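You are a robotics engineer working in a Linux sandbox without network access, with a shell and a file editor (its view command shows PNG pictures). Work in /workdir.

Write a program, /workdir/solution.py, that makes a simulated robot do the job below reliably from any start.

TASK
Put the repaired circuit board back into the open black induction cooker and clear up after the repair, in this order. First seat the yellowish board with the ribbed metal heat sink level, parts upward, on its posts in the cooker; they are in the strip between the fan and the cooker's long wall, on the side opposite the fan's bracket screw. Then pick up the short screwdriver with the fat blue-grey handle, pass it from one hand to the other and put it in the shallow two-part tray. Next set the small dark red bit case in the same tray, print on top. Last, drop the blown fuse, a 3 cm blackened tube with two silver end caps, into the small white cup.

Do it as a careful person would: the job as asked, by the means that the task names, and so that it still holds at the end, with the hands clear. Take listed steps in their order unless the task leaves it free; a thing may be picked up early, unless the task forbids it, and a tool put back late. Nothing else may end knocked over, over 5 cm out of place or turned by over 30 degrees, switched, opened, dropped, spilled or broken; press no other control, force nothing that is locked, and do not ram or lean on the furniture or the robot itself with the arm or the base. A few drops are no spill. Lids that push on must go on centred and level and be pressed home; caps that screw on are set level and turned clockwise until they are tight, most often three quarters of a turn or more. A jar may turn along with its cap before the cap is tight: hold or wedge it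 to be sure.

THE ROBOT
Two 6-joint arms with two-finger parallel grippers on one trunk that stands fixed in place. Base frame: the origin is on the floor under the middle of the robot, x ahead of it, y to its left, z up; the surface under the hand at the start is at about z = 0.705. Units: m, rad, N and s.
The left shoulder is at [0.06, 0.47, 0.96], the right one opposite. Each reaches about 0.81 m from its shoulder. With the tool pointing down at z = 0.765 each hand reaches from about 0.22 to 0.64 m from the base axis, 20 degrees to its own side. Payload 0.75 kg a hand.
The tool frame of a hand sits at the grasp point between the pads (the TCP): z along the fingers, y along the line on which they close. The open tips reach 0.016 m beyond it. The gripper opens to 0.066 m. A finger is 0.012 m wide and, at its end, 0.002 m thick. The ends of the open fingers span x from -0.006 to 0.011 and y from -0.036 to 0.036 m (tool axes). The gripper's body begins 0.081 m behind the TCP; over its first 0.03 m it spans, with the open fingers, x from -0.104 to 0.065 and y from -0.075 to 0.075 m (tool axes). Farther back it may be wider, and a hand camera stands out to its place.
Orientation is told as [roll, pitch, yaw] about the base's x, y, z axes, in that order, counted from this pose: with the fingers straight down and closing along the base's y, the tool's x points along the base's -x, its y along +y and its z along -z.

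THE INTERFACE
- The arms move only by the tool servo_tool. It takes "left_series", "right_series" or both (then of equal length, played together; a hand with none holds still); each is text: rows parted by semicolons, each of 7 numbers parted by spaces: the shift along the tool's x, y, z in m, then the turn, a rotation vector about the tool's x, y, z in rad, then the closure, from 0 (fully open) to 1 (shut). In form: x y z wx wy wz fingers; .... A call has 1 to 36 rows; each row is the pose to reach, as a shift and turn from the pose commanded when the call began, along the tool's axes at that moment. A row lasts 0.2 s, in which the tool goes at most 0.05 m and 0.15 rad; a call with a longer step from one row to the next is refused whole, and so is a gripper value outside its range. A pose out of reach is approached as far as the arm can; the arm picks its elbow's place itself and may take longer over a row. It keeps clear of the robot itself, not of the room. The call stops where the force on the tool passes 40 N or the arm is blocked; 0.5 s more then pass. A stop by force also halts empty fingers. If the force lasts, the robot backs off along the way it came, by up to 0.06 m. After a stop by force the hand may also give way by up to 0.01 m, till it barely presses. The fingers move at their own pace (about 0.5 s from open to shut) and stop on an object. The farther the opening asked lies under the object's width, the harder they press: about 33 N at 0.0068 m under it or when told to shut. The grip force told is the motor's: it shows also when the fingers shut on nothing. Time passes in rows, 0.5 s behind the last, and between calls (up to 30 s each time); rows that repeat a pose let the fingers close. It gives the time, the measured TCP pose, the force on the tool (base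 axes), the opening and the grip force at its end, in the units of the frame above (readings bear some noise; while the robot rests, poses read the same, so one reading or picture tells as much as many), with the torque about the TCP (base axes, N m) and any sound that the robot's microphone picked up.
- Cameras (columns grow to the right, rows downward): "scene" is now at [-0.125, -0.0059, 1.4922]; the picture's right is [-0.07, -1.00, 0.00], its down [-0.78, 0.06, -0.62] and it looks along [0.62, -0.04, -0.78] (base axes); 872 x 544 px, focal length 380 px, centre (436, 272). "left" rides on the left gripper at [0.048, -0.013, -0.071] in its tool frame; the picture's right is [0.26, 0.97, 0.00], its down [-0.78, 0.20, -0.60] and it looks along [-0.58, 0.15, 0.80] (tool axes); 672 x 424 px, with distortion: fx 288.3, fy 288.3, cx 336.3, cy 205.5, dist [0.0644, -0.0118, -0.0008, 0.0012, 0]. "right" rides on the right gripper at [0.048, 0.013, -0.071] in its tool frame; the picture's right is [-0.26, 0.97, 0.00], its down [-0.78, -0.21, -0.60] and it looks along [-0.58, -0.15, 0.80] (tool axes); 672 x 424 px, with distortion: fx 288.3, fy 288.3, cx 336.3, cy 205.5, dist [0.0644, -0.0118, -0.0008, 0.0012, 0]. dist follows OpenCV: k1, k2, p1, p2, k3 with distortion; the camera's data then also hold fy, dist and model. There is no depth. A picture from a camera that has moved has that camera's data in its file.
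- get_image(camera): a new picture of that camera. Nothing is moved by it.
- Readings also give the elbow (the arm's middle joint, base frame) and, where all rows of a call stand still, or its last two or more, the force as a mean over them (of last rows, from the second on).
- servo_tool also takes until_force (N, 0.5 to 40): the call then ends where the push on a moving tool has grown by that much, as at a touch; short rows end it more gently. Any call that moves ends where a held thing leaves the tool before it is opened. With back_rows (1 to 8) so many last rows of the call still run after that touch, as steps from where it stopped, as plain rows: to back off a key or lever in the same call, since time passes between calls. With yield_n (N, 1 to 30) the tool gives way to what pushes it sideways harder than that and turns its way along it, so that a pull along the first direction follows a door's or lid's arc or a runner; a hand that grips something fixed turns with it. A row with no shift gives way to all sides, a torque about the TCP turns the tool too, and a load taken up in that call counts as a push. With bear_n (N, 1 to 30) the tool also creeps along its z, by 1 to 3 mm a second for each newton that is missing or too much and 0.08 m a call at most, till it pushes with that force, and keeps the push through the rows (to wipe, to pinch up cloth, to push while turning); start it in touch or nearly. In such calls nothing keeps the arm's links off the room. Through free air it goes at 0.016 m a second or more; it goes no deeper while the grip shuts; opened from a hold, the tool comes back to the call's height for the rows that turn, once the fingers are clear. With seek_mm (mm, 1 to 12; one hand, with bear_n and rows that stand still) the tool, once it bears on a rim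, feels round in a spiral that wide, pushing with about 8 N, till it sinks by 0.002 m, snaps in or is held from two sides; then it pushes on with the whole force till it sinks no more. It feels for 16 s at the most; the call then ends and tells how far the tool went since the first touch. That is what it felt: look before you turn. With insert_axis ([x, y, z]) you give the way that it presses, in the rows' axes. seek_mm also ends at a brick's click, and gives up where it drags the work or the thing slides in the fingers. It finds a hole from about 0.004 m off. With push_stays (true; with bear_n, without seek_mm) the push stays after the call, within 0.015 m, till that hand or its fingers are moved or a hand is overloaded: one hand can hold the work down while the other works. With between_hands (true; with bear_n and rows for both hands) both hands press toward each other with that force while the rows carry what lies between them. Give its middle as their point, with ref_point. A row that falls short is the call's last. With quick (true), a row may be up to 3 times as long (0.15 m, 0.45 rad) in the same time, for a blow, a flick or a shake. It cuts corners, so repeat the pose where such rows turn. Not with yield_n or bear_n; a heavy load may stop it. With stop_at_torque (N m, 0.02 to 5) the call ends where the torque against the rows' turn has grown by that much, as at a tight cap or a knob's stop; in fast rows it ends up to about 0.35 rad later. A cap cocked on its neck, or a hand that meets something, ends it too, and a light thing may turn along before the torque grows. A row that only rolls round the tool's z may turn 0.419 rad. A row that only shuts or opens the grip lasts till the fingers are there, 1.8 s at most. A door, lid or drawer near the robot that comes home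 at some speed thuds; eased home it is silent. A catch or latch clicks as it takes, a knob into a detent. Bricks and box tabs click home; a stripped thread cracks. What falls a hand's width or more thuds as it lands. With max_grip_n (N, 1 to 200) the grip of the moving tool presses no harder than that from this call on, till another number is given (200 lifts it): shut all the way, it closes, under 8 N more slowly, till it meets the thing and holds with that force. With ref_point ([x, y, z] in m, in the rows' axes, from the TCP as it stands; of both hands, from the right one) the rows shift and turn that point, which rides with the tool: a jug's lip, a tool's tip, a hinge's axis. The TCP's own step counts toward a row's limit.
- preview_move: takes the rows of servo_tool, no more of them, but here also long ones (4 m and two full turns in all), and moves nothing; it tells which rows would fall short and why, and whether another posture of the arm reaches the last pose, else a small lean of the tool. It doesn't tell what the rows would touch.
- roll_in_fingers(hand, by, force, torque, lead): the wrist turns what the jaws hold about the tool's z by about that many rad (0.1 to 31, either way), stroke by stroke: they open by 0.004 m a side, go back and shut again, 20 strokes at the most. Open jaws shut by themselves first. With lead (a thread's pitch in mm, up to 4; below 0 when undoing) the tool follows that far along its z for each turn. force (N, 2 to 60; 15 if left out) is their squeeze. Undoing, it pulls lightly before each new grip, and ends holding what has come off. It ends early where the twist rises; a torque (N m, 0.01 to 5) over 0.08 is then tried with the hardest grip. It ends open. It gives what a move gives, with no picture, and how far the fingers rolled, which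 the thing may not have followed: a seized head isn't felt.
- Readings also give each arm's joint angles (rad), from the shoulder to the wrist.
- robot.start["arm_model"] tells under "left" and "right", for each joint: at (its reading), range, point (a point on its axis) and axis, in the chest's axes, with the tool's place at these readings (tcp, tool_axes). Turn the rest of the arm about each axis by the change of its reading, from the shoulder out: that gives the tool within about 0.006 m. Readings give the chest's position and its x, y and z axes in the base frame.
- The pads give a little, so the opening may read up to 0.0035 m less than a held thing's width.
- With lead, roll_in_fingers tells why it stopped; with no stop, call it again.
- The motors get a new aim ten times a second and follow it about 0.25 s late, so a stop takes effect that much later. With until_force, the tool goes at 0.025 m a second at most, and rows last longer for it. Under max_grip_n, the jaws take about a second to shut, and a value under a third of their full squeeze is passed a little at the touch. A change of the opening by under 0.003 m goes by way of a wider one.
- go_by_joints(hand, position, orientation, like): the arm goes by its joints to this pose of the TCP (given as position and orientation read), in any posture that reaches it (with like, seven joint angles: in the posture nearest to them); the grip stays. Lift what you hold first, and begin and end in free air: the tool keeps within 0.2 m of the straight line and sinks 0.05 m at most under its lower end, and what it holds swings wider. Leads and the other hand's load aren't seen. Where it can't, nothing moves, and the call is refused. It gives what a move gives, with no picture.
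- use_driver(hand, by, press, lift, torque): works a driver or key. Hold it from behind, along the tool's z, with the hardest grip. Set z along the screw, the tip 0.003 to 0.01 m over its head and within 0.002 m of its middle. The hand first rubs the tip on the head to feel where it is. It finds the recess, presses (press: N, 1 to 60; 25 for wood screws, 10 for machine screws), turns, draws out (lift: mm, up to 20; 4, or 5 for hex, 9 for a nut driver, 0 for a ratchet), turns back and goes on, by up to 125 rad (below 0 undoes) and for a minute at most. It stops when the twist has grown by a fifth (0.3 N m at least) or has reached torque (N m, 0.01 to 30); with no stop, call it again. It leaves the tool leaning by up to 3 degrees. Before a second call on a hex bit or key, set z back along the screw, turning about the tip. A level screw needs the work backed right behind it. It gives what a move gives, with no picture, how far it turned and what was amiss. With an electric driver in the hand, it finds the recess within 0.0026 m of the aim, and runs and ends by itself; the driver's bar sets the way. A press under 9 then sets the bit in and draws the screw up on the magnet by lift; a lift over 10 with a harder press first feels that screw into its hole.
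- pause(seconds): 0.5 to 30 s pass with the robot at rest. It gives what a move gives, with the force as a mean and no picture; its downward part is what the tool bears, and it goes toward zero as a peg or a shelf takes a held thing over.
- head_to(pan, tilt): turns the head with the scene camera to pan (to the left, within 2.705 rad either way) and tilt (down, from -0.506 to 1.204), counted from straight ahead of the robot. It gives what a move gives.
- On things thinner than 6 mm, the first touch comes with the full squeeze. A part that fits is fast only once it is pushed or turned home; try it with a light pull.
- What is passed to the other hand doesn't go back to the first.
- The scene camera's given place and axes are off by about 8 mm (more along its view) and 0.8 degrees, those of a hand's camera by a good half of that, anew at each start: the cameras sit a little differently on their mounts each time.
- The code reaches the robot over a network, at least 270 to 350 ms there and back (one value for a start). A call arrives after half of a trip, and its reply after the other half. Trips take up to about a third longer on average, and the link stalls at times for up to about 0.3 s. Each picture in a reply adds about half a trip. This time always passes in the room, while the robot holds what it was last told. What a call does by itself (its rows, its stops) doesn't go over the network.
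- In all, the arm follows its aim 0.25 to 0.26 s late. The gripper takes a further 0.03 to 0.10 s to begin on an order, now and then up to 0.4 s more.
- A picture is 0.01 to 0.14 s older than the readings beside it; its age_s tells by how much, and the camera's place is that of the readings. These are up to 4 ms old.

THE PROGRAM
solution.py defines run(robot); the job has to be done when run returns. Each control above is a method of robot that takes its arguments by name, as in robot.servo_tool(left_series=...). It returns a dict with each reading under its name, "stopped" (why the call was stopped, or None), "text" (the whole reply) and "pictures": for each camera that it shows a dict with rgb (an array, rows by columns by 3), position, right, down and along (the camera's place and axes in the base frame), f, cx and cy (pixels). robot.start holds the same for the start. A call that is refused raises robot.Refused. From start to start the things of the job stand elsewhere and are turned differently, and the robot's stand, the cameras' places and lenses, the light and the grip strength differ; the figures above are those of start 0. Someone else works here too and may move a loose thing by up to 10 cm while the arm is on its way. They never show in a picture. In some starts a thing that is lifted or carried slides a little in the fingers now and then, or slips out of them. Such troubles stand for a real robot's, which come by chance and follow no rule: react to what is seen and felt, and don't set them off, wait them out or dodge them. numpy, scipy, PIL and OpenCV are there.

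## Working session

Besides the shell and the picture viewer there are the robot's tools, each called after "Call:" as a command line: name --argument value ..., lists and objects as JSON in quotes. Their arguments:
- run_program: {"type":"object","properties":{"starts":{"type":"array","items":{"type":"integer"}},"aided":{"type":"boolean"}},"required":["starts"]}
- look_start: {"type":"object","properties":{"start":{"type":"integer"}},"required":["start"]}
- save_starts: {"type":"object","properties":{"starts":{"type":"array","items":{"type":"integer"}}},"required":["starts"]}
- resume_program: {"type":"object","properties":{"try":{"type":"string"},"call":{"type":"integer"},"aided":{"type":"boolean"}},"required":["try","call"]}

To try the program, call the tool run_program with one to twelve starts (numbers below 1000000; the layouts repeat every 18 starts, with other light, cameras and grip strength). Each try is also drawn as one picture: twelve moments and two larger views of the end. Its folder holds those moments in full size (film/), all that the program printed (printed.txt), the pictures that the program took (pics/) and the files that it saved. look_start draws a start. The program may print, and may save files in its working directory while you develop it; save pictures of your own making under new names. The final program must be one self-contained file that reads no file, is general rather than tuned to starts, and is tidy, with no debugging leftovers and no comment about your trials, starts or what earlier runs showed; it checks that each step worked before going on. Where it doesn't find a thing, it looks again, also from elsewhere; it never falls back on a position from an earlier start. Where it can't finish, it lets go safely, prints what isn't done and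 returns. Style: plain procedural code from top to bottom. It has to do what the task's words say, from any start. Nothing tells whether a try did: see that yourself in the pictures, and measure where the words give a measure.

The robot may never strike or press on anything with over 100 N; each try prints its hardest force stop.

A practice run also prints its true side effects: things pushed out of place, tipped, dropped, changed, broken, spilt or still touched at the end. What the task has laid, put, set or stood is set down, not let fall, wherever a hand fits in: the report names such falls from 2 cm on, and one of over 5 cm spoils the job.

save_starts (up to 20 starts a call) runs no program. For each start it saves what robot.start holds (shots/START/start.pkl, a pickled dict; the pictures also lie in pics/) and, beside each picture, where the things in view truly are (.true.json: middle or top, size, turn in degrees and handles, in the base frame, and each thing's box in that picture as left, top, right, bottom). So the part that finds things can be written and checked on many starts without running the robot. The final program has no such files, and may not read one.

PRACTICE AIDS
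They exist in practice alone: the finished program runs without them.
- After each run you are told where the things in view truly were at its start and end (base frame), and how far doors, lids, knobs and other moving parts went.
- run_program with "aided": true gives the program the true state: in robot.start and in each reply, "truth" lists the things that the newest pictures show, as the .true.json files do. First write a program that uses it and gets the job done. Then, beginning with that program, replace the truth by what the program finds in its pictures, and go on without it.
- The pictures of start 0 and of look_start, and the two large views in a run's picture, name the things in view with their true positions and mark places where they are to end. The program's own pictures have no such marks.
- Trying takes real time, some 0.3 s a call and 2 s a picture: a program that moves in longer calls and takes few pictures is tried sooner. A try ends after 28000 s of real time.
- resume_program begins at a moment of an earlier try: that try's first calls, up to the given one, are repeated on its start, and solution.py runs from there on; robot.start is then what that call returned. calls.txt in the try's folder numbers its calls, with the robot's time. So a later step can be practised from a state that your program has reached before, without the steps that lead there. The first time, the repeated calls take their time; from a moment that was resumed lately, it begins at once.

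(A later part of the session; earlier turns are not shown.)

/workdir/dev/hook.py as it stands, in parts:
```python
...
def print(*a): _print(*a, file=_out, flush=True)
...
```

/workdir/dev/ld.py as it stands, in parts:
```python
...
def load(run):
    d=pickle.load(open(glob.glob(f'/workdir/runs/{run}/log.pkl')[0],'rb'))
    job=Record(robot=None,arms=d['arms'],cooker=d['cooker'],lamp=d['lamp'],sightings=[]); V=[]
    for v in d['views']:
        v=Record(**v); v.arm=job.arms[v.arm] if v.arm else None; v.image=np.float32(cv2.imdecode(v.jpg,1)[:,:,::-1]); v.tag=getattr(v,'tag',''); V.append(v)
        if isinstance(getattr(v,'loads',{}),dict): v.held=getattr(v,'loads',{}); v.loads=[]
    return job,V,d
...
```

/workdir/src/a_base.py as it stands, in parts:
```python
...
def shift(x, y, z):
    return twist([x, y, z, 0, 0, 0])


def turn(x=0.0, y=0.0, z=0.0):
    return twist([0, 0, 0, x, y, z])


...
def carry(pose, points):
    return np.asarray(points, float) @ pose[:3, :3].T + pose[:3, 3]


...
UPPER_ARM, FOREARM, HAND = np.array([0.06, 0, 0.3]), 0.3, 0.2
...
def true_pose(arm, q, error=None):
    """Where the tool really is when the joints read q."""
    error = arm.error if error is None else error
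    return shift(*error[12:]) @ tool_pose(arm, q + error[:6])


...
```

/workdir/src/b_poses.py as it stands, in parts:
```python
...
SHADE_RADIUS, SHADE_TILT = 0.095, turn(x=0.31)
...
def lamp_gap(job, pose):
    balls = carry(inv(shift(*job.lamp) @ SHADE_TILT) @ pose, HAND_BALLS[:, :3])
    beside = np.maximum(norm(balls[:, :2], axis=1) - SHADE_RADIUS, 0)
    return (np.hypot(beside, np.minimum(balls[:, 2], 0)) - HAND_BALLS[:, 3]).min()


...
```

Call:
run_program --starts '[162,163,164,166,168,170,171,175]' --aided true

```text
start 162: the program ran to its end; ended at 1391 s after 412 calls; force stops 0; side effects: none; picture: runs/015_start162/film.png
truly, at the start (base frame, m): cooker circuit board middle [0.446, -0.029, 0.756], turned -116.0 degrees; cooker's board posts top [0.491, 0.015, 0.715], turned -88.0 degrees; stubby screwdriver middle [0.371, 0.218, 0.717], turned -90.0 degrees; sorting tray middle [0.45, -0.23, 0.716], turned -90.0 degrees; dark red bit case middle [0.349, -0.221, 0.713], turned -18.0 degrees; blackened fuse middle [0.38, 0.139, 0.716], turned -90.0 degrees; parts washing cup middle [0.59, 0.19, 0.73], turned -90.0 degrees; lamp shade middle [0.605, -0.242, 1.047], turned to -0.1 degrees (shut -25.0, open 25.0); red tester lead middle [0.427, -0.312, 0.732]; black tester lead middle [0.411, -0.323, 0.732]; red-tipped tester probe middle [0.338, -0.123, 0.716], turned 3.0 degrees; round steel tube middle [0.443, -0.344, 0.716], turned -2.0 degrees; black-tipped tester probe middle [0.336, -0.11, 0.716], turned 3.0 degrees; flat steel bar middle [0.312, -0.122, 0.708], turned -178.0 degrees; fan motor middle [0.289, -0.319, 0.726], turned -70.0 degrees; wooden mallet middle [0.546, -0.46, 0.742], turned -99.0 degrees
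truly, at the end (base frame, m): cooker circuit board middle [0.494, 0.015, 0.728], turned -88.0 degrees; cooker's board posts top [0.495, 0.015, 0.715], turned -88.0 degrees; stubby screwdriver middle [0.452, -0.264, 0.717], turned -31.0 degrees; sorting tray middle [0.45, -0.23, 0.716], turned -90.0 degrees; dark red bit case middle [0.443, -0.192, 0.716], turned -39.0 degrees; blackened fuse middle [0.552, 0.191, 0.708], turned 105.0 degrees; parts washing cup middle [0.59, 0.19, 0.73], turned -90.0 degrees; cooker mains cord middle [0.293, 0.371, 0.752]; stiff wire offcut middle [0.316, 0.375, 0.755], turned -5.0 degrees; stiff wire offcut middle [0.329, 0.379, 0.757], turned 53.0 degrees; stiff wire offcut middle [0.307, 0.399, 0.753], turned -9.0 degrees; stiff wire offcut middle [0.311, 0.393, 0.747], turned 128.0 degrees; turntable motor middle [0.326, 0.415, 0.757], turned -81.0 degrees; relay middle [0.312, 0.365, 0.74], turned -103.0 degrees; bridge rectifier middle [0.28, 0.389, 0.734], turned -119.0 degrees; fan motor middle [0.289, -0.319, 0.726], turned -70.0 degrees
truly, parts that move: lamp shade turns from -25 (shut) to 25 (open) degrees: -0.1 at the start, -0.1 to -0.1 on the way, -0.1 at the end; cooker fan rotor turns from 0 (shut) to 360 (open) degrees: -0 at the start, -0 to -0 on the way, -0 at the end; torch switch slides from 0 (shut) to 5 (open) mm: 0 at the start, 0 to 0 on the way, 0 at the end; clamp meter jaw lever turns from 0 (shut) to 24 (open) degrees: -0 at the start, -0 to -0 on the way, -0 at the end; digital multimeter dial turns from 0 (shut) to 135 (open) degrees: -0 at the start, -0 to -0 on the way, -0 at the end; small fan rotor turns from 0 (shut) to 360 (open) degrees: 0 at the start, 0 to 0 on the way, 0 at the end; needle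 multimeter dial turns from 0 (shut) to 80 (open) degrees: 0 at the start, 0 to 0 on the way, 0 at the end
NOT DONE dropping the fuse into the cup

start 163: the program ran to its end; ended at 752 s after 246 calls; force stops 0; side effects: lamp head was changed; picture: runs/015_start163/film.png
truly, at the start (base frame, m): cooker circuit board middle [0.446, 0.021, 0.756], turned -116.0 degrees; cooker's board posts top [0.491, 0.065, 0.715], turned -88.0 degrees; stubby screwdriver middle [0.372, 0.268, 0.717], turned -90.0 degrees; sorting tray middle [0.509, -0.167, 0.716], turned 93.0 degrees; dark red bit case middle [0.379, -0.203, 0.713], turned -87.0 degrees; blackened fuse middle [0.38, 0.189, 0.716], turned -90.0 degrees; parts washing cup middle [0.593, 0.222, 0.73], turned 4.0 degrees; induction cooker base middle [0.398, 0.134, 0.725], turned -88.0 degrees; digital multimeter dial middle [0.453, 0.367, 0.743], turned to -0.0 degrees (shut 0.0, open 135.0); fan bracket screw middle [0.317, 0.073, 0.729], turned -88.0 degrees; red meter lead middle [0.439, 0.432, 0.77]; stiff wire offcut middle [0.316, 0.425, 0.755], turned -5.0 degrees; digital multimeter middle [0.469, 0.383, 0.743], turned 6.0 degrees; stiff wire offcut middle [0.329, 0.429, 0.757], turned 53.0 degrees; red meter probe middle [0.319, 0.355, 0.71], turned 176.0 degrees; cooker mains cord middle [0.292, 0.42, 0.752]
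truly, at the end (base frame, m): cooker circuit board middle [0.492, 0.065, 0.728], turned -88.0 degrees; cooker's board posts top [0.491, 0.065, 0.715], turned -88.0 degrees; stubby screwdriver middle [0.519, -0.195, 0.717], turned 36.0 degrees; sorting tray middle [0.508, -0.164, 0.716], turned 93.0 degrees; dark red bit case middle [0.504, -0.126, 0.716], turned -17.0 degrees; blackened fuse middle [0.589, 0.223, 0.712], turned 11.0 degrees; parts washing cup middle [0.593, 0.222, 0.73], turned 4.0 degrees; cooker mains cord middle [0.292, 0.42, 0.752]; stiff wire offcut middle [0.316, 0.425, 0.755], turned -5.0 degrees; stiff wire offcut middle [0.329, 0.429, 0.757], turned 53.0 degrees; relay middle [0.312, 0.415, 0.74], turned -103.0 degrees; stiff wire offcut middle [0.307, 0.448, 0.753], turned -9.0 degrees; stiff wire offcut middle [0.311, 0.443, 0.747], turned 128.0 degrees; bridge rectifier middle [0.281, 0.439, 0.734], turned -119.0 degrees; turntable motor middle [0.326, 0.465, 0.757], turned -81.0 degrees; fan motor middle [0.289, -0.27, 0.726], turned -70.0 degrees
truly, parts that move: digital multimeter dial turns from 0 (shut) to 135 (open) degrees: -0 at the start, -0 to -0 on the way, -0 at the end; lamp shade turns from -25 (shut) to 25 (open) degrees: -0 at the start, -0 to -0 on the way, -0 at the end; cooker fan rotor turns from 0 (shut) to 360 (open) degrees: -0 at the start, -0 to -0 on the way, 0 at the end; torch switch slides from 0 (shut) to 5 (open) mm: 0 at the start, 0 to 0 on the way, 0 at the end; clamp meter jaw lever turns from 0 (shut) to 24 (open) degrees: -0 at the start, -0 to -0 on the way, -0 at the end; lamp switch slides from 0 (shut) to 8 (open) mm: 8 at the start, 8 to 8 on the way, 8 at the end; small fan rotor turns from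 0 (shut) to 360 (open) degrees: 0 at the start, 0 to 0 on the way, 0 at the end; clamp meter dial turns from 0 (shut) to 120 (open) degrees: 0 at the start, 0 to 0 on the way, 0 at the end

start 164: the program ran to its end; ended at 848 s after 305 calls; force stops 0; side effects: none; picture: runs/015_start164/film.png
truly, at the start (base frame, m): cooker circuit board middle [0.496, -0.029, 0.756], turned -116.0 degrees; stubby screwdriver middle [0.422, 0.218, 0.717], turned -90.0 degrees; sorting tray middle [0.519, -0.234, 0.716], turned 1.0 degrees; dark red bit case middle [0.329, -0.165, 0.713], turned 8.0 degrees; blackened fuse middle [0.43, 0.139, 0.716], turned -90.0 degrees; parts washing cup middle [0.64, 0.19, 0.73], turned -90.0 degrees; fan bracket screw middle [0.367, 0.023, 0.729], turned -88.0 degrees; induction cooker base middle [0.448, 0.084, 0.725], turned -88.0 degrees; cooker fan rotor middle [0.431, 0.016, 0.718], turned to -0.0 degrees (shut 0.0, open 360.0); red-tipped tester probe middle [0.388, -0.123, 0.716], turned 3.0 degrees; black-tipped tester probe middle [0.386, -0.11, 0.716], turned 3.0 degrees; lamp shade middle [0.655, -0.242, 1.047], turned to -0.0 degrees (shut -25.0, open 25.0); flat steel bar middle [0.362, -0.122, 0.708], turned -178.0 degrees; red meter probe middle [0.369, 0.305, 0.71], turned 176.0 degrees; black meter probe middle [0.374, 0.313, 0.71], turned 174.0 degrees; fan motor middle [0.339, -0.32, 0.726], turned -70.0 degrees
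truly, at the end (base frame, m): cooker circuit board middle [0.54, 0.013, 0.728], turned -88.0 degrees; cooker's board posts top [0.539, 0.012, 0.715], turned -89.0 degrees; stubby screwdriver middle [0.421, 0.216, 0.717], turned -90.0 degrees; sorting tray middle [0.519, -0.234, 0.716], turned 1.0 degrees; dark red bit case middle [0.484, -0.232, 0.716], turned 1.0 degrees; blackened fuse middle [0.638, 0.191, 0.712], turned 105.0 degrees; parts washing cup middle [0.64, 0.19, 0.73], turned -90.0 degrees; cooker mains cord middle [0.342, 0.37, 0.752]; stiff wire offcut middle [0.366, 0.375, 0.755], turned -5.0 degrees; stiff wire offcut middle [0.357, 0.398, 0.753], turned -9.0 degrees; stiff wire offcut middle [0.379, 0.379, 0.757], turned 53.0 degrees; stiff wire offcut middle [0.361, 0.393, 0.747], turned 128.0 degrees; bridge rectifier middle [0.331, 0.389, 0.734], turned -119.0 degrees; relay middle [0.362, 0.365, 0.74], turned -103.0 degrees; turntable motor middle [0.376, 0.415, 0.757], turned -81.0 degrees; fan motor middle [0.339, -0.32, 0.726], turned -70.0 degrees
truly, parts that move: cooker fan rotor turns from 0 (shut) to 360 (open) degrees: -0 at the start, -0.1 to -0 on the way, -0.1 at the end; lamp shade turns from -25 (shut) to 25 (open) degrees: -0 at the start, -0 to -0 on the way, -0 at the end; digital multimeter dial turns from 0 (shut) to 135 (open) degrees: -0 at the start, -0 to -0 on the way, -0 at the end; torch switch slides from 0 (shut) to 5 (open) mm: 0 at the start, 0 to 0 on the way, 0 at the end; small fan rotor turns from 0 (shut) to 360 (open) degrees: 0 at the start, 0 to 0 on the way, 0 at the end
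NOT DONE passing the screwdriver into the tray

start 166: the program ran to its end; ended at 672 s after 219 calls; force stops 0; side effects: none; picture: runs/015_start166/film.png
truly, at the start (base frame, m): cooker circuit board middle [0.496, -0.029, 0.756], turned -116.0 degrees; stubby screwdriver middle [0.422, 0.218, 0.717], turned -90.0 degrees; sorting tray middle [0.606, -0.195, 0.716], turned -3.0 degrees; dark red bit case middle [0.452, -0.253, 0.713], turned 25.0 degrees; blackened fuse middle [0.43, 0.139, 0.716], turned -90.0 degrees; parts washing cup middle [0.64, 0.19, 0.73], turned -90.0 degrees; black-tipped tester probe middle [0.386, -0.11, 0.716], turned 3.0 degrees; red-tipped tester probe middle [0.388, -0.123, 0.716], turned 3.0 degrees; flat steel bar middle [0.362, -0.122, 0.708], turned -178.0 degrees; fan bracket screw middle [0.367, 0.023, 0.729], turned -88.0 degrees; cooker fan rotor middle [0.431, 0.016, 0.718], turned to -0.0 degrees (shut 0.0, open 360.0); fan motor middle [0.339, -0.32, 0.726], turned -70.0 degrees; black tester lead middle [0.461, -0.323, 0.731]; lamp shade middle [0.655, -0.242, 1.047], turned to -0.0 degrees (shut -25.0, open 25.0); red tester lead middle [0.477, -0.312, 0.73]; induction cooker base middle [0.448, 0.084, 0.725], turned -88.0 degrees
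truly, at the end (base frame, m): cooker circuit board middle [0.542, 0.016, 0.728], turned -88.0 degrees; cooker's board posts top [0.541, 0.015, 0.715], turned -88.0 degrees; stubby screwdriver middle [0.653, -0.194, 0.717], turned -76.0 degrees; sorting tray middle [0.606, -0.193, 0.716], turned -1.0 degrees; dark red bit case middle [0.571, -0.2, 0.716], turned -59.0 degrees; blackened fuse middle [0.64, 0.189, 0.712], turned -20.0 degrees; parts washing cup middle [0.64, 0.19, 0.73], turned -90.0 degrees; cooker mains cord middle [0.342, 0.37, 0.752]; stiff wire offcut middle [0.366, 0.375, 0.755], turned -5.0 degrees; stiff wire offcut middle [0.357, 0.398, 0.753], turned -9.0 degrees; stiff wire offcut middle [0.361, 0.393, 0.747], turned 128.0 degrees; stiff wire offcut middle [0.379, 0.379, 0.757], turned 53.0 degrees; relay middle [0.362, 0.365, 0.74], turned -103.0 degrees; turntable motor middle [0.376, 0.415, 0.757], turned -81.0 degrees; fan motor middle [0.339, -0.32, 0.726], turned -70.0 degrees; red biscuit tin middle [0.363, 0.393, 0.737], turned -90.0 degrees
truly, parts that move: cooker fan rotor turns from 0 (shut) to 360 (open) degrees: -0 at the start, -0 to -0 on the way, -0 at the end; lamp shade turns from -25 (shut) to 25 (open) degrees: -0 at the start, -0 to -0 on the way, -0 at the end; digital multimeter dial turns from 0 (shut) to 135 (open) degrees: -0 at the start, -0 to -0 on the way, -0 at the end; torch switch slides from 0 (shut) to 5 (open) mm: 0 at the start, 0 to 0 on the way, 0 at the end; lamp switch slides from 0 (shut) to 8 (open) mm: 8 at the start, 8 to 8 on the way, 8 at the end; clamp meter jaw lever turns from 0 (shut) to 24 (open) degrees: -0 at the start, -0 to -0 on the way, -0 at the end; small fan rotor turns from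 0 (shut) to 360 (open) degrees: 0 at the start, 0 to 0 on the way, 0 at the end

start 168: the program ran to its end; ended at 611 s after 215 calls; force stops 0; side effects: none; picture: runs/015_start168/film.png
truly, at the start (base frame, m): cooker circuit board middle [0.546, -0.079, 0.756], turned -116.0 degrees; cooker's board posts top [0.591, -0.035, 0.715], turned -88.0 degrees; stubby screwdriver middle [0.472, 0.168, 0.717], turned -90.0 degrees; sorting tray middle [0.55, -0.28, 0.716], turned -90.0 degrees; dark red bit case middle [0.432, -0.235, 0.713], turned 64.0 degrees; blackened fuse middle [0.48, 0.089, 0.716], turned -90.0 degrees; parts washing cup middle [0.69, 0.14, 0.73], turned -90.0 degrees; fan bracket screw middle [0.417, -0.027, 0.729], turned -88.0 degrees; cooker mains cord middle [0.392, 0.32, 0.752]; induction cooker base middle [0.498, 0.033, 0.725], turned -88.0 degrees; stiff wire offcut middle [0.416, 0.325, 0.755], turned -5.0 degrees; red meter probe middle [0.419, 0.255, 0.71], turned 176.0 degrees; relay middle [0.412, 0.315, 0.74], turned -103.0 degrees; black meter probe middle [0.424, 0.263, 0.71], turned 174.0 degrees; stiff wire offcut middle [0.429, 0.329, 0.757], turned 53.0 degrees; cooker fan rotor middle [0.481, -0.034, 0.718], turned to -0.0 degrees (shut 0.0, open 360.0)
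truly, at the end (base frame, m): cooker circuit board middle [0.592, -0.036, 0.728], turned -89.0 degrees; cooker's board posts top [0.591, -0.035, 0.715], turned -88.0 degrees; stubby screwdriver middle [0.553, -0.312, 0.717], turned -179.0 degrees; sorting tray middle [0.551, -0.28, 0.716], turned -90.0 degrees; dark red bit case middle [0.545, -0.242, 0.716], turned -40.0 degrees; blackened fuse middle [0.685, 0.133, 0.712], turned -47.0 degrees; parts washing cup middle [0.69, 0.14, 0.73], turned -90.0 degrees; cooker mains cord middle [0.392, 0.32, 0.752]; bridge rectifier middle [0.381, 0.339, 0.734], turned -119.0 degrees; stiff wire offcut middle [0.407, 0.348, 0.753], turned -9.0 degrees; stiff wire offcut middle [0.416, 0.325, 0.755], turned -5.0 degrees; stiff wire offcut middle [0.411, 0.343, 0.747], turned 128.0 degrees; turntable motor middle [0.426, 0.365, 0.757], turned -81.0 degrees; ceramic terminal middle [0.4, 0.373, 0.737], turned 143.0 degrees; stiff wire offcut middle [0.429, 0.329, 0.757], turned 53.0 degrees; fan motor middle [0.389, -0.37, 0.726], turned -70.0 degrees
truly, parts that move: cooker fan rotor turns from 0 (shut) to 360 (open) degrees: -0 at the start, -0 to -0 on the way, 0 at the end; digital multimeter dial turns from 0 (shut) to 135 (open) degrees: -0 at the start, -0 to -0 on the way, -0 at the end; torch switch slides from 0 (shut) to 5 (open) mm: 0 at the start, 0 to 0 on the way, 0 at the end; lamp shade turns from -25 (shut) to 25 (open) degrees: -0 at the start, -0 to -0 on the way, -0 at the end; small fan rotor turns from 0 (shut) to 360 (open) degrees: 0 at the start, 0 to 0 on the way, 0 at the end; needle multimeter dial turns from 0 (shut) to 80 (open) degrees: 0 at the start, 0 to 0 on the way, 0 at the end

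start 170: the program ran to its end; ended at 680 s after 230 calls; force stops 0; side effects: none; picture: runs/015_start170/film.png
truly, at the start (base frame, m): cooker circuit board middle [0.546, 0.021, 0.756], turned -116.0 degrees; stubby screwdriver middle [0.472, 0.268, 0.717], turned -90.0 degrees; sorting tray middle [0.573, -0.144, 0.716], turned 88.0 degrees; dark red bit case middle [0.428, -0.133, 0.713], turned 18.0 degrees; blackened fuse middle [0.48, 0.189, 0.716], turned -90.0 degrees; parts washing cup middle [0.69, 0.24, 0.73], turned -90.0 degrees; red-tipped tester probe middle [0.438, -0.073, 0.716], turned 3.0 degrees; flat steel bar middle [0.412, -0.072, 0.708], turned -178.0 degrees; fan motor middle [0.389, -0.27, 0.726], turned -70.0 degrees; black-tipped tester probe middle [0.436, -0.06, 0.716], turned 3.0 degrees; fan bracket screw middle [0.417, 0.073, 0.729], turned -88.0 degrees; black tester lead middle [0.511, -0.273, 0.731]; red tester lead middle [0.527, -0.262, 0.729]; cooker fan rotor middle [0.481, 0.066, 0.718], turned to -0.0 degrees (shut 0.0, open 360.0); induction cooker base middle [0.498, 0.133, 0.725], turned -88.0 degrees; lamp shade middle [0.705, -0.192, 1.047], turned to -0.0 degrees (shut -25.0, open 25.0)
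truly, at the end (base frame, m): cooker circuit board middle [0.591, 0.065, 0.728], turned -88.0 degrees; cooker's board posts top [0.591, 0.065, 0.715], turned -88.0 degrees; stubby screwdriver middle [0.575, -0.102, 0.717], turned 28.0 degrees; sorting tray middle [0.574, -0.145, 0.716], turned 89.0 degrees; dark red bit case middle [0.572, -0.181, 0.716], turned -11.0 degrees; blackened fuse middle [0.688, 0.241, 0.712], turned -52.0 degrees; parts washing cup middle [0.69, 0.24, 0.73], turned -90.0 degrees; cooker mains cord middle [0.392, 0.42, 0.752]; stiff wire offcut middle [0.416, 0.425, 0.755], turned -5.0 degrees; bridge rectifier middle [0.381, 0.439, 0.734], turned -119.0 degrees; stiff wire offcut middle [0.407, 0.448, 0.753], turned -9.0 degrees; relay middle [0.412, 0.415, 0.74], turned -103.0 degrees; stiff wire offcut middle [0.411, 0.443, 0.747], turned 128.0 degrees; stiff wire offcut middle [0.429, 0.429, 0.757], turned 53.0 degrees; fan motor middle [0.389, -0.27, 0.726], turned -70.0 degrees; turntable motor middle [0.426, 0.465, 0.757], turned -81.0 degrees
truly, parts that move: cooker fan rotor turns from 0 (shut) to 360 (open) degrees: -0 at the start, -0 to -0 on the way, -0 at the end; lamp shade turns from -25 (shut) to 25 (open) degrees: -0 at the start, -0 to -0 on the way, -0 at the end; digital multimeter dial turns from 0 (shut) to 135 (open) degrees: -0 at the start, -0 to -0 on the way, -0 at the end; torch switch slides from 0 (shut) to 5 (open) mm: 0 at the start, 0 to 0 on the way, 0 at the end; clamp meter jaw lever turns from 0 (shut) to 24 (open) degrees: -0 at the start, -0 to -0 on the way, -0 at the end; lamp switch slides from 0 (shut) to 8 (open) mm: 8 at the start, 8 to 8 on the way, 8 at the end; small fan rotor turns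 from 0 (shut) to 360 (open) degrees: 0 at the start, 0 to 0 on the way, 0 at the end

start 171: the program ran to its end; ended at 684 s after 231 calls; force stops 0; side effects: stubby screwdriver was let fall 4 cm into its place; picture: runs/015_start171/film.png
truly, at the start (base frame, m): cooker circuit board middle [0.496, -0.079, 0.756], turned -116.0 degrees; stubby screwdriver middle [0.422, 0.168, 0.717], turned -90.0 degrees; sorting tray middle [0.478, -0.289, 0.716], turned -180.0 degrees; dark red bit case middle [0.355, -0.216, 0.713], turned 176.0 degrees; blackened fuse middle [0.43, 0.089, 0.716], turned -90.0 degrees; parts washing cup middle [0.64, 0.129, 0.73], turned -93.0 degrees; black-tipped tester probe middle [0.386, -0.16, 0.716], turned 3.0 degrees; red-tipped tester probe middle [0.388, -0.173, 0.716], turned 3.0 degrees; fan bracket screw middle [0.367, -0.027, 0.729], turned -88.0 degrees; flat steel bar middle [0.362, -0.172, 0.708], turned -178.0 degrees; cooker fan rotor middle [0.431, -0.034, 0.718], turned to -0.0 degrees (shut 0.0, open 360.0); lamp shade middle [0.655, -0.292, 1.047], turned to -0.0 degrees (shut -25.0, open 25.0); induction cooker base middle [0.448, 0.034, 0.725], turned -88.0 degrees; fan motor middle [0.339, -0.37, 0.726], turned -70.0 degrees; red tester lead middle [0.476, -0.362, 0.734]; black tester lead middle [0.461, -0.373, 0.731]
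truly, at the end (base frame, m): cooker circuit board middle [0.543, -0.034, 0.728], turned -88.0 degrees; cooker's board posts top [0.541, -0.035, 0.715], turned -88.0 degrees; stubby screwdriver middle [0.539, -0.286, 0.717], turned -91.0 degrees; sorting tray middle [0.478, -0.289, 0.716], turned -179.0 degrees; dark red bit case middle [0.443, -0.28, 0.716], turned -179.0 degrees; blackened fuse middle [0.632, 0.13, 0.712], turned -83.0 degrees; parts washing cup middle [0.639, 0.129, 0.73], turned -93.0 degrees; cooker mains cord middle [0.342, 0.32, 0.752]; stiff wire offcut middle [0.357, 0.348, 0.753], turned -9.0 degrees; stiff wire offcut middle [0.366, 0.325, 0.755], turned -5.0 degrees; bridge rectifier middle [0.331, 0.339, 0.734], turned -119.0 degrees; stiff wire offcut middle [0.361, 0.343, 0.747], turned 128.0 degrees; turntable motor middle [0.376, 0.365, 0.757], turned -81.0 degrees; stiff wire offcut middle [0.379, 0.329, 0.757], turned 53.0 degrees; ceramic terminal middle [0.35, 0.373, 0.737], turned 143.0 degrees; relay middle [0.362, 0.315, 0.74], turned -103.0 degrees
truly, parts that move: cooker fan rotor turns from 0 (shut) to 360 (open) degrees: -0 at the start, -0 to -0 on the way, 0 at the end; lamp shade turns from -25 (shut) to 25 (open) degrees: -0 at the start, -0 to -0 on the way, -0 at the end; digital multimeter dial turns from 0 (shut) to 135 (open) degrees: -0 at the start, -0 to -0 on the way, -0 at the end; torch switch slides from 0 (shut) to 5 (open) mm: 0 at the start, 0 to 0 on the way, 0 at the end; small fan rotor turns from 0 (shut) to 360 (open) degrees: 0 at the start, 0 to 0 on the way, 0 at the end

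start 175: the program ran to its end; ended at 1481 s after 397 calls; force stops 0; side effects: stubby was dropped, not set down; stubby screwdriver was let fall 10 cm into its place; picture: runs/015_start175/film.png
truly, at the start (base frame, m): cooker circuit board middle [0.446, 0.021, 0.756], turned -116.0 degrees; cooker's board posts top [0.491, 0.065, 0.715], turned -88.0 degrees; stubby screwdriver middle [0.372, 0.268, 0.717], turned -90.0 degrees; sorting tray middle [0.459, -0.177, 0.716], turned -1.0 degrees; dark red bit case middle [0.282, -0.162, 0.713], turned 91.0 degrees; blackened fuse middle [0.38, 0.189, 0.716], turned -90.0 degrees; parts washing cup middle [0.59, 0.24, 0.73], turned -90.0 degrees; fan bracket screw middle [0.317, 0.073, 0.729], turned -88.0 degrees; lamp shade middle [0.605, -0.192, 1.047], turned to -0.0 degrees (shut -25.0, open 25.0); red-tipped tester probe middle [0.338, -0.073, 0.716], turned 3.0 degrees; black-tipped tester probe middle [0.336, -0.06, 0.716], turned 3.0 degrees; flat steel bar middle [0.312, -0.072, 0.708], turned -178.0 degrees; cooker fan rotor middle [0.381, 0.066, 0.718], turned to -0.0 degrees (shut 0.0, open 360.0); induction cooker base middle [0.398, 0.134, 0.725], turned -88.0 degrees; fan motor middle [0.289, -0.27, 0.726], turned -70.0 degrees; red tester lead middle [0.426, -0.262, 0.734]
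truly, at the end (base frame, m): cooker circuit board middle [0.496, 0.063, 0.728], turned -88.0 degrees; cooker's board posts top [0.493, 0.065, 0.715], turned -88.0 degrees; stubby screwdriver middle [0.337, -0.034, 0.717], turned -162.0 degrees; sorting tray middle [0.459, -0.177, 0.716], turned -1.0 degrees; dark red bit case middle [0.424, -0.177, 0.716], turned 178.0 degrees; blackened fuse middle [0.594, 0.277, 0.712], turned 6.0 degrees; parts washing cup middle [0.594, 0.27, 0.73], turned -94.0 degrees; cooker mains cord middle [0.293, 0.421, 0.752]; stiff wire offcut middle [0.316, 0.425, 0.755], turned -5.0 degrees; stiff wire offcut middle [0.329, 0.429, 0.757], turned 53.0 degrees; relay middle [0.312, 0.415, 0.74], turned -103.0 degrees; stiff wire offcut middle [0.307, 0.448, 0.753], turned -9.0 degrees; stiff wire offcut middle [0.311, 0.443, 0.747], turned 128.0 degrees; bridge rectifier middle [0.281, 0.439, 0.734], turned -119.0 degrees; turntable motor middle [0.326, 0.465, 0.757], turned -81.0 degrees; capacitor middle [0.342, 0.415, 0.737], turned 105.0 degrees
truly, parts that move: lamp shade turns from -25 (shut) to 25 (open) degrees: -0 at the start, -0 to -0 on the way, -0 at the end; cooker fan rotor turns from 0 (shut) to 360 (open) degrees: -0 at the start, -0 to 0.1 on the way, 0.1 at the end; torch switch slides from 0 (shut) to 5 (open) mm: 0 at the start, 0 to 0 on the way, 0 at the end; digital multimeter dial turns from 0 (shut) to 135 (open) degrees: -0 at the start, -0 to -0 on the way, -0 at the end; clamp meter jaw lever turns from 0 (shut) to 24 (open) degrees: -0 at the start, -0 to -0 on the way, -0 at the end; small fan rotor turns from 0 (shut) to 360 (open) degrees: 0 at the start, 0 to 0 on the way, 0 at the end
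NOT DONE passing the screwdriver into the tray
```

```bash
cd /workdir; python dev/rep.py 015
```

```text
### 162 L0 NOT DONE dropping the fuse into the cup | 
   
   !faults {'scrr': 10, 'fus': 13} {'board': [95.0, -4.0], 'screwdriver': [-62.0, -3.0], 'bit case': [-1.0, 82.0], 'fuse': [48.0, -66.0]}
   | | bo:68 
   !FAKE board v17
   c12FAIL@17 
   !Another go at seating the board: the board is no longer where it was.
   bo:65 c56 Hr26.8 bo:75 | tr:67 sc:55 
   !FAKE screwdriver v31
   c6FAIL@31 
   !Another go at passing the screwdriver into the tray: the screwdriver is no longer where it was.
   tr:67 sc:28 sc:50 c48 Hl17.2 Hr19.2 
   !SLIP ('screwdriver', 'right') v39 [0.317 0.012 0.82 ]
   
   !Another go at passing the screwdriver into the tray: the screwdriver slipped out of the right hand.
   
   !MOVED stubby screwdriver v38-39 [-0.055 -0.142  0.001] yaw 164 tilt 15
   sc:44 tr:66 c46 Hr17.3 
   !Another go at passing the screwdriver into the tray: the screwdriver slipped out of the right hand.
   
   !MOVED stubby screwdriver v43-44 [0.003 0.006 0.001] yaw 13 tilt 6
   
   !MOVED fan bracket screw v43-44 [0.002 0.003 0.   ] yaw 0 tilt 0
   sc:40 tr:67 c39 Hr18.0 (held@49 -22.6 -1.8 6.4) 
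   !MOVED blackened fuse v48-49 [-0.001 -0.007 -0.001] yaw 3 tilt 13
   c36 sc:57 tr:62 c60 Hr18.9 c58 sc:46 | bi:59 
   !FAKE bit case v60
   tr:61 
   !MOVED cooker fan rotor v48-62 [ 0.003 -0.003  0.   ] yaw 0 tilt None
   
   !MOVED fan bracket screw v48-62 [ 0.002 -0.003  0.   ] yaw 0 tilt 0
   c5FAIL@62 
   !Another go at setting the bit case in the tray: the bit case is no longer where it was.
   bi:66 tr:60 c52 Hr29.0 c53 bi:52 | cu:55 fu:63 
   !FAKE fuse v75
   c16FAIL@75 
   !Another go at dropping the fuse into the cup: the fuse is no longer where it was.
   cu:55 empty empty empty fu:60 c61 Hl5.0 
   !SLIP ('fuse', '') v82 [0.557 0.18  0.794]
   
   !Another go at dropping the fuse into the cup: the fuse slipped out of the left hand.
   
   !MOVED blackened fuse v81-82 [ 0.171  0.057 -0.006] yaw 193 tilt 45
   cu:55 empty empty empty fu:35 
   !MOVED power adapter v88-89 [ 0.075 -0.002  0.   ] yaw 0 tilt 0
   fu:13 fu:31 fu:16 fu:17 fu:36 fu:36 fu:13 
   !MOVED film capacitor v86-105 [ 0.023 -0.004 -0.001] yaw 127 tilt 27
   fu:22 
   !MOVED film capacitor v105-108 [-0.023  0.004  0.001] yaw -127 tilt 0
   fu:27 fu:20 fu:28 fu:41 fu:22 fu:26 
   !Not done: dropping the fuse into the cup, because the fuse was not found.
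   | |  t1390
### 163 L1 
   
   !faults {'scrl': 53, 'scrr': 9} {'board': [38.0, 75.0], 'screwdriver': [-5.0, -51.0], 'cup': [19.0, -30.0], 'tray': [-85.0, -28.0]}
   | | bo:75 
   !FAKE board v17
   c5FAIL@17 
   !Another go at seating the board: the board is no longer where it was.
   bo:64 c58 Hl26.6 (feel@21 0.63: 0.4 2.9 0.4|0.0) bo:78 | tr:79 sc:53 
   !FAKE screwdriver v31
   c2FAIL@31 
   !Another go at passing the screwdriver into the tray: the screwdriver is no longer where it was.
   tr:76 sc:55 c55 Hl17.1 Hr19.3 
   !FAKE tray v37
   
   !SLIP ('screwdriver', 'right') v37 [ 0.326 -0.067  0.763]
   
   !Another go at passing the screwdriver into the tray: the screwdriver slipped out of the right hand.
   
   !MOVED stubby screwdriver v36-37 [-0.028 -0.398 -0.003] yaw 108 tilt 177
   sc:79 tr:70 c86 Hr19.1 (held@42 -3.7 -2.0 1.2) c56 sc:29 sc:36 sc:49 | bi:71 tr:74 c64 Hr29.0 c51 bi:66 | cu:60 
   !FAKE cup v59
   fu:65 c63 Hl5.2 
   !MOVED film capacitor v58-62 [ 0.023 -0.004 -0.001] yaw 127 tilt 27
   
   !confirm cup v62 -0.01 [19.5 -31.4 -1.1 0 t0] -> [19.5 -31.4 -1.1 0 t0] FAILED
   cu:58 c61 
   !MOVED film capacitor v62-66 [-0.023  0.004  0.001] yaw -127 tilt 0
   cu:60 in |  t752
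### 164 L2 NOT DONE passing the screwdriver into the tray | 
   
   !faults {'boa': 15, 'bit': 10, 'fus': 19} {'screwdriver': [-13.0, 18.0], 'bit case': [-18.0, 98.0], 'fuse': [-61.0, -5.0], 'tray': [-58.0, 41.0]}
   | | bo:74 c57 Hr26.6 
   !SLIP ('board', '') v18 [0.526 0.004 0.773]
   
   !Another go at seating the board: the board slipped out of the right hand.
   
   !MOVED cooker circuit board v17-18 [ 0.04   0.039 -0.028] yaw 23 tilt 0
   bo:68 c57 Hr26.5 (held@21 -1.7 0.4 4.2) (feel@21 0.57: -0.6 3.0 -1.7|0.4) (feel@23 0.63: 0.2 1.6 1.5|3.4) (held@24 -4.2 -0.0 -3.9) (feel@24 0.52: -0.3 3.0 0.1|0.2) bo:61 bo:71 c67 Hr26.8 (feel@46 0.57: -0.4 0.2 2.6|4.7) (feel@48 0.62: 0.2 -0.9 -1.3|-3.4) bo:73 | tr:71 sc:49 
   !FAKE screwdriver v55
   
   !Not done: passing the screwdriver into the tray, because the left hand cannot reach the screwdriver.
   | | bi:74 
   !FAKE bit case v57
   tr:71 
   !confirm bit case v59 -0.00 [-15.9 99.5 1.8 0 t0] -> [-15.9 99.5 1.8 0 t0] FAILED
   
   !Another go at setting the bit case in the tray: the bit case is no longer where it was.
   bi:64 tr:73 c73 Hr29.0 
   !FAKE tray v65
   
   !SLIP ('bit case', '') v65 [ 0.471 -0.189  0.767]
   
   !Another go at setting the bit case in the tray: the bit case slipped out of the right hand.
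   
   !MOVED dark red bit case v64-65 [ 0.15  -0.021  0.022] yaw -6 tilt 0
   bi:62 tr:69 c60 Hr28.9 c57 bi:46 | cu:56 fu:54 
   !FAKE fuse v77
   c6FAIL@77 
   !Another go at dropping the fuse into the cup: the fuse is no longer where it was.
   cu:57 empty empty empty fu:60 c55 Hl5.1 (held@84 -3.7 -1.6 -0.9) c59 
   !SLIP ('fuse', '') v85 [0.642 0.183 0.774]
   
   !Another go at dropping the fuse into the cup: the fuse slipped out of the left hand.
   cu:55 in |  t847
### 166 L4 
   
   !faults {'fus': 17} {'board': [-66.0, -38.0], 'screwdriver': [59.0, -46.0]}
   | | bo:68 
   !FAKE board v17
   c0FAIL@17 
   !Another go at seating the board: the board is no longer where it was.
   bo:68 c59 Hr26.8 bo:73 | tr:73 sc:55 
   !FAKE screwdriver v31
   c7FAIL@31 
   !Another go at passing the screwdriver into the tray: the screwdriver is no longer where it was.
   tr:74 sc:56 c47 Hl17.3 Hr19.3 (held@37 5.5 2.6 5.6) c59 sc:48 | bi:67 tr:64 c59 Hr29.7 c40 bi:52 | cu:55 fu:74 c64 Hl5.2 c56 
   !SLIP ('fuse', '') v54 [0.639 0.182 0.787]
   
   !Another go at dropping the fuse into the cup: the fuse slipped out of the left hand.
   cu:61 in |  t671
### 168 L6 
   
   !faults {'scrl': 60, 'fus': 11} {}
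   | | bo:74 c59 Hr26.6 bo:76 | tr:69 sc:52 c51 Hl17.3 Hr18.7 c34 sc:48 | bi:71 tr:66 c68 Hr29.0 c55 bi:60 | cu:54 fu:63 c60 Hl5.1 
   !SLIP ('fuse', '') v45 [0.596 0.138 0.782]
   
   !Another go at dropping the fuse into the cup: the fuse slipped out of the left hand.
   
   !MOVED blackened fuse v44-45 [ 0.119  0.059 -0.003] yaw 67 tilt 45
   cu:61 empty empty empty fu:65 c67 Hl4.2 c53 cu:61 empty in |  t610
### 170 L8 
   
   !faults {'scrl': 59, 'bit': 27} {'screwdriver': [6.0, -16.0], 'bit case': [42.0, -55.0], 'fuse': [-16.0, -21.0]}
   | | bo:75 c61 Hl26.9 bo:75 | tr:86 sc:59 
   !FAKE screwdriver v28
   c22FAIL@28 
   !Another go at passing the screwdriver into the tray: the screwdriver is no longer where it was.
   tr:80 sc:57 c52 Hl17.1 Hr18.9 c69 sc:63 | bi:81 
   !FAKE bit case v39
   tr:75 c1FAIL@41 
   !Another go at setting the bit case in the tray: the bit case is no longer where it was.
   bi:73 tr:74 c77 Hr29.1 c51 bi:70 | cu:65 fu:64 
   !FAKE fuse v54
   c0FAIL@54 
   !Another go at dropping the fuse into the cup: the fuse is no longer where it was.
   cu:65 empty empty empty fu:69 c61 Hl4.9 c62 cu:65 in |  t680
### 171 L9 
   
   !faults {'scrr': 21} {'screwdriver': [30.0, 3.0], 'fuse': [58.0, 35.0]}
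   | | bo:66 c62 Hr26.7 bo:75 | tr:65 sc:55 
   !FAKE screwdriver v28
   c1FAIL@28 
   !Another go at passing the screwdriver into the tray: the screwdriver is no longer where it was.
   tr:72 sc:52 c47 Hl17.3 
   !Another go at passing the screwdriver into the tray: the screwdriver slipped out of the left hand.
   
   !MOVED stubby screwdriver v33-34 [-0.018 -0.032  0.   ] yaw -1 tilt 45
   tr:71 sc:57 sc+:41 c39 Hl16.7 Hr19.3 
   !SLIP ('screwdriver', 'right') v39 [ 0.515 -0.28   0.764]
   
   !Another go at passing the screwdriver into the tray: the screwdriver slipped out of the right hand.
   
   !MOVED stubby screwdriver v38-39 [ 0.135 -0.422  0.   ] yaw 0 tilt 90
   sc:29 sc+:41 | bi:76 tr:68 c77 Hr28.9 c53 bi:58 | cu:55 fu:61 
   !FAKE fuse v53
   c1FAIL@53 
   !Another go at dropping the fuse into the cup: the fuse is no longer where it was.
   cu:56 empty empty 
   !MOVED film capacitor v49-56 [ 0.023 -0.004 -0.001] yaw 127 tilt 27
   empty fu:69 fu+:42 c50 Hl5.1 
   !MOVED film capacitor v56-60 [-0.023  0.004  0.001] yaw -127 tilt 0
   c54 cu:58 empty empty 
   !MOVED film capacitor v61-63 [ 0.023 -0.004 -0.001] yaw 127 tilt 27
   in |  t683
### 175 L13 NOT DONE passing the screwdriver into the tray | 
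   
   !faults {'scrr': 9, 'bit': 9, 'fus': 9} {'screwdriver': [-75.0, -8.0], 'bit case': [-23.0, -80.0], 'fuse': [-82.0, 19.0], 'cup': [60.0, 42.0], 'tray': 
   | | bo:71 c61 Hl26.4 bo:80 | tr:72 sc:54 
   !FAKE screwdriver v28
   c6FAIL@28 
   !Another go at passing the screwdriver into the tray: the screwdriver is no longer where it was.
   tr:71 sc:45 c58 Hl17.4 Hr19.1 
   !SLIP ('screwdriver', 'right') v34 [0.314 0.056 0.849]
   
   !Another go at passing the screwdriver into the tray: the screwdriver slipped out of the right hand.
   
   !MOVED stubby screwdriver v33-34 [-0.036 -0.302  0.   ] yaw -71 tilt 177
   sc:31 sc:35 sc:15 sc:37 sc:29 sc:37 sc:27 sc:17 sc:42 tr:71 c27FAIL@58 
   !Another go at passing the screwdriver into the tray: the screwdriver is no longer where it was.
   sc:35 sc:26 sc:34 sc:33 sc:34 sc:29 sc:33 sc:23 sc:39 sc:37 sc:24 sc:27 
   !Not done: passing the screwdriver into the tray, because the screwdriver was not found.
   | | bi:75 
   !FAKE bit case v99
   tr:73 c3FAIL@101 
   !Another go at setting the bit case in the tray: the bit case is no longer where it was.
   bi:64 tr:72 c55 Hr29.0 
   !FAKE tray v107
   
   !SLIP ('bit case', '') v107 [ 0.325 -0.165  0.762]
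   
   !Another go at setting the bit case in the tray: the bit case slipped out of the right hand.
   
   !MOVED dark red bit case v106-107 [ 0.044 -0.005  0.   ] yaw 27 tilt 0
   bi:75 tr:68 c66 Hr28.6 c58 bi:48 | cu:56 
   !FAKE cup v117
   fu:66 
   !FAKE fuse v119
   c12FAIL@119 
   !Another go at dropping the fuse into the cup: the fuse is no longer where it was.
   cu:56 empty empty 
   !MOVED film capacitor v115-122 [ 0.023 -0.004 -0.001] yaw 127 tilt 27
   empty fu:55 c62 Hl5.0 
   !SLIP ('fuse', '') v126 [0.478 0.204 0.779]
   
   !Another go at dropping the fuse into the cup: the fuse slipped out of the left hand.
   
   !MOVED blackened fuse v125-126 [ 0.101  0.044 -0.005] yaw 22 tilt 90
   
   !MOVED film capacitor v122-126 [-0.023  0.004  0.001] yaw -127 tilt 0
   cu:60 empty empty 
   !MOVED film capacitor v126-128 [ 0.023 -0.004 -0.001] yaw 127 tilt 27
   empty 
   !MOVED parts washing cup v128-129 [0.004 0.03  0.   ] yaw -4 tilt 0
   fu:67 c60 Hl4.3 c1FAIL@132 cu:62 
   !MOVED film capacitor v132-135 [-0.023  0.004  0.001] yaw -127 tilt 0
   c54 cu:59 in |  t1480
```

```bash
cd /workdir; cat > dev/t8.py <<'E'
exec(open('/workdir/dev/ld.py').read())
for run in sys.argv[1:]:
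    job,V,d=load(run); est=job.lamp.copy(); true=(job.cooker@inv(d['true'])@shift(*(d['true'][:3,3]+[0.2024,-0.305,0.266])))[:3,3]
    out=[]
    for t,k,A,st in d['reads']:
        arm=job.arms['right']; q=A['right'][0]; P=true_pose(arm,q); job.lamp=true
        elbow=shift(*arm.shoulder)@turn(z=q[0])@turn(y=q[1])@shift(*UPPER_ARM); wrist=P[:3,3]-HAND*P[:3,2]
        pts=carry(inv(shift(*true)@SHADE_TILT),np.linspace(elbow[:3,3],wrist,12)); g=np.hypot(np.maximum(norm(pts[:,:2],axis=1)-0.095,0),np.minimum(pts[:,2],0)).min()
        out.append((lamp_gap(job,P),g,t,k,P[:3,3].round(2),wrist.round(2)))
    print(run,'est-true',((est-true)*1e3).round(),'hand',[('%.0f'%(o[0]*1e3),o[3],o[4],o[5]) for o in sorted(out,key=lambda o:o[0])[:2]],'forearm',[('%.0f'%(o[1]*1e3),o[3]) for o in sorted(out,key=lambda o:o[1])[:2]])
    S=[(v.n,n,v.truth[n].get('centre'),v.truth[n].get('value',v.truth[n].get('yaw'))) for v in V for n in v.truth if 'lamp' in n and 'switch' not in n]
    if run.endswith('163'): print(S, V[0].truth.get('lamp shade'))
E
python dev/t8.py 015_start163 014_start145 013_start130 015_start166 014_start149 | cut -c1-900; python - <<'E'
import cv2,glob,numpy as np
fs=sorted(glob.glob('/workdir/runs/015_start163/film/*')); print([f.split('/')[-1] for f in fs])
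ims=[cv2.imread(f) for f in fs[:12]]; print(ims[0].shape)
h,w=ims[0].shape[:2]
c=[cv2.resize(i[int(h*.08):int(h*.62),int(w*.5):int(w*.85)],(300,290)) for i in ims]
cv2.imwrite('/workdir/dev/v.png',np.vstack([np.hstack(c[i:i+4]) for i in (0,4,8)]))
E
```

```text
015_start163 est-true [-24.  -8.   2.] hand [('19', 45, array([ 0.5 , -0.19,  0.81]), array([ 0.42, -0.16,  0.99])), ('23', 51, array([ 0.44, -0.15,  0.85]), array([ 0.41, -0.09,  1.04]))] forearm [('89', 43), ('89', 55)]
[(19, 'clamp meter jaw lever', [0.707, 0.078, 0.795], None), (26, 'clamp meter jaw lever', [0.707, 0.078, 0.795], None), (44, 'blue bench lamp', [0.709, -0.379, 0.949], -90.0), (46, 'blue bench lamp', [0.709, -0.378, 0.949], -91.0), (62, 'clamp meter jaw lever', [0.707, 0.078, 0.795], None), (62, 'clamp meter dial', [0.751, 0.099, 0.811], None), (62, 'clamp meter', [0.749, 0.1, 0.794], -92.0), (63, 'clamp meter jaw lever', [0.707, 0.078, 0.795], None), (65, 'clamp meter jaw lever', [0.707, 0.078, 0.795], None)] None
014_start145 est-true [ 4. -3.  2.] hand [('19', 30, array([ 0.47, -0.2 ,  0.83]), array([ 0.44, -0.17,  1.02])), ('23', 34, array([ 0.45, -0.15,  0.85]), array([ 0.42, -0.09,  1.04]))] forearm [('72', 30), ('83', 39)]
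013_start130 est-true [-26.   4.   2.] hand [('25', 38, array([ 0.51, -0.2 ,  0.82]), array([ 0.45, -0.2 ,  1.01])), ('27', 39, array([ 0.53, -0.24,  0.82]), array([ 0.47, -0.3 ,  1.  ]))] forearm [('81', 30), ('81', 30)]
015_start166 est-true [-8. -8.  2.] hand [('20', 38, array([ 0.63, -0.18,  0.78]), array([ 0.54, -0.18,  0.96])), ('20', 38, array([ 0.63, -0.18,  0.78]), array([ 0.54, -0.18,  0.96]))] forearm [('65', 38), ('65', 38)]
014_start149 est-true [-8. -9.  1.] hand [('24', 38, array([ 0.5 , -0.2 ,  0.82]), array([ 0.47, -0.17,  1.02])), ('27', 31, array([ 0.54, -0.16,  0.84]), array([ 0.48, -0.16,  1.03]))] forearm [('78', 37), ('79', 36)]
['00_0s.png', '01_21s.png', '02_62s.png', '03_107s.png', '04_146s.png', '05_193s.png', '06_256s.png', '07_326s.png', '08_411s.png', '09_527s.png', '10_672s.png', '11_752s.png']
(400, 640, 3)
```

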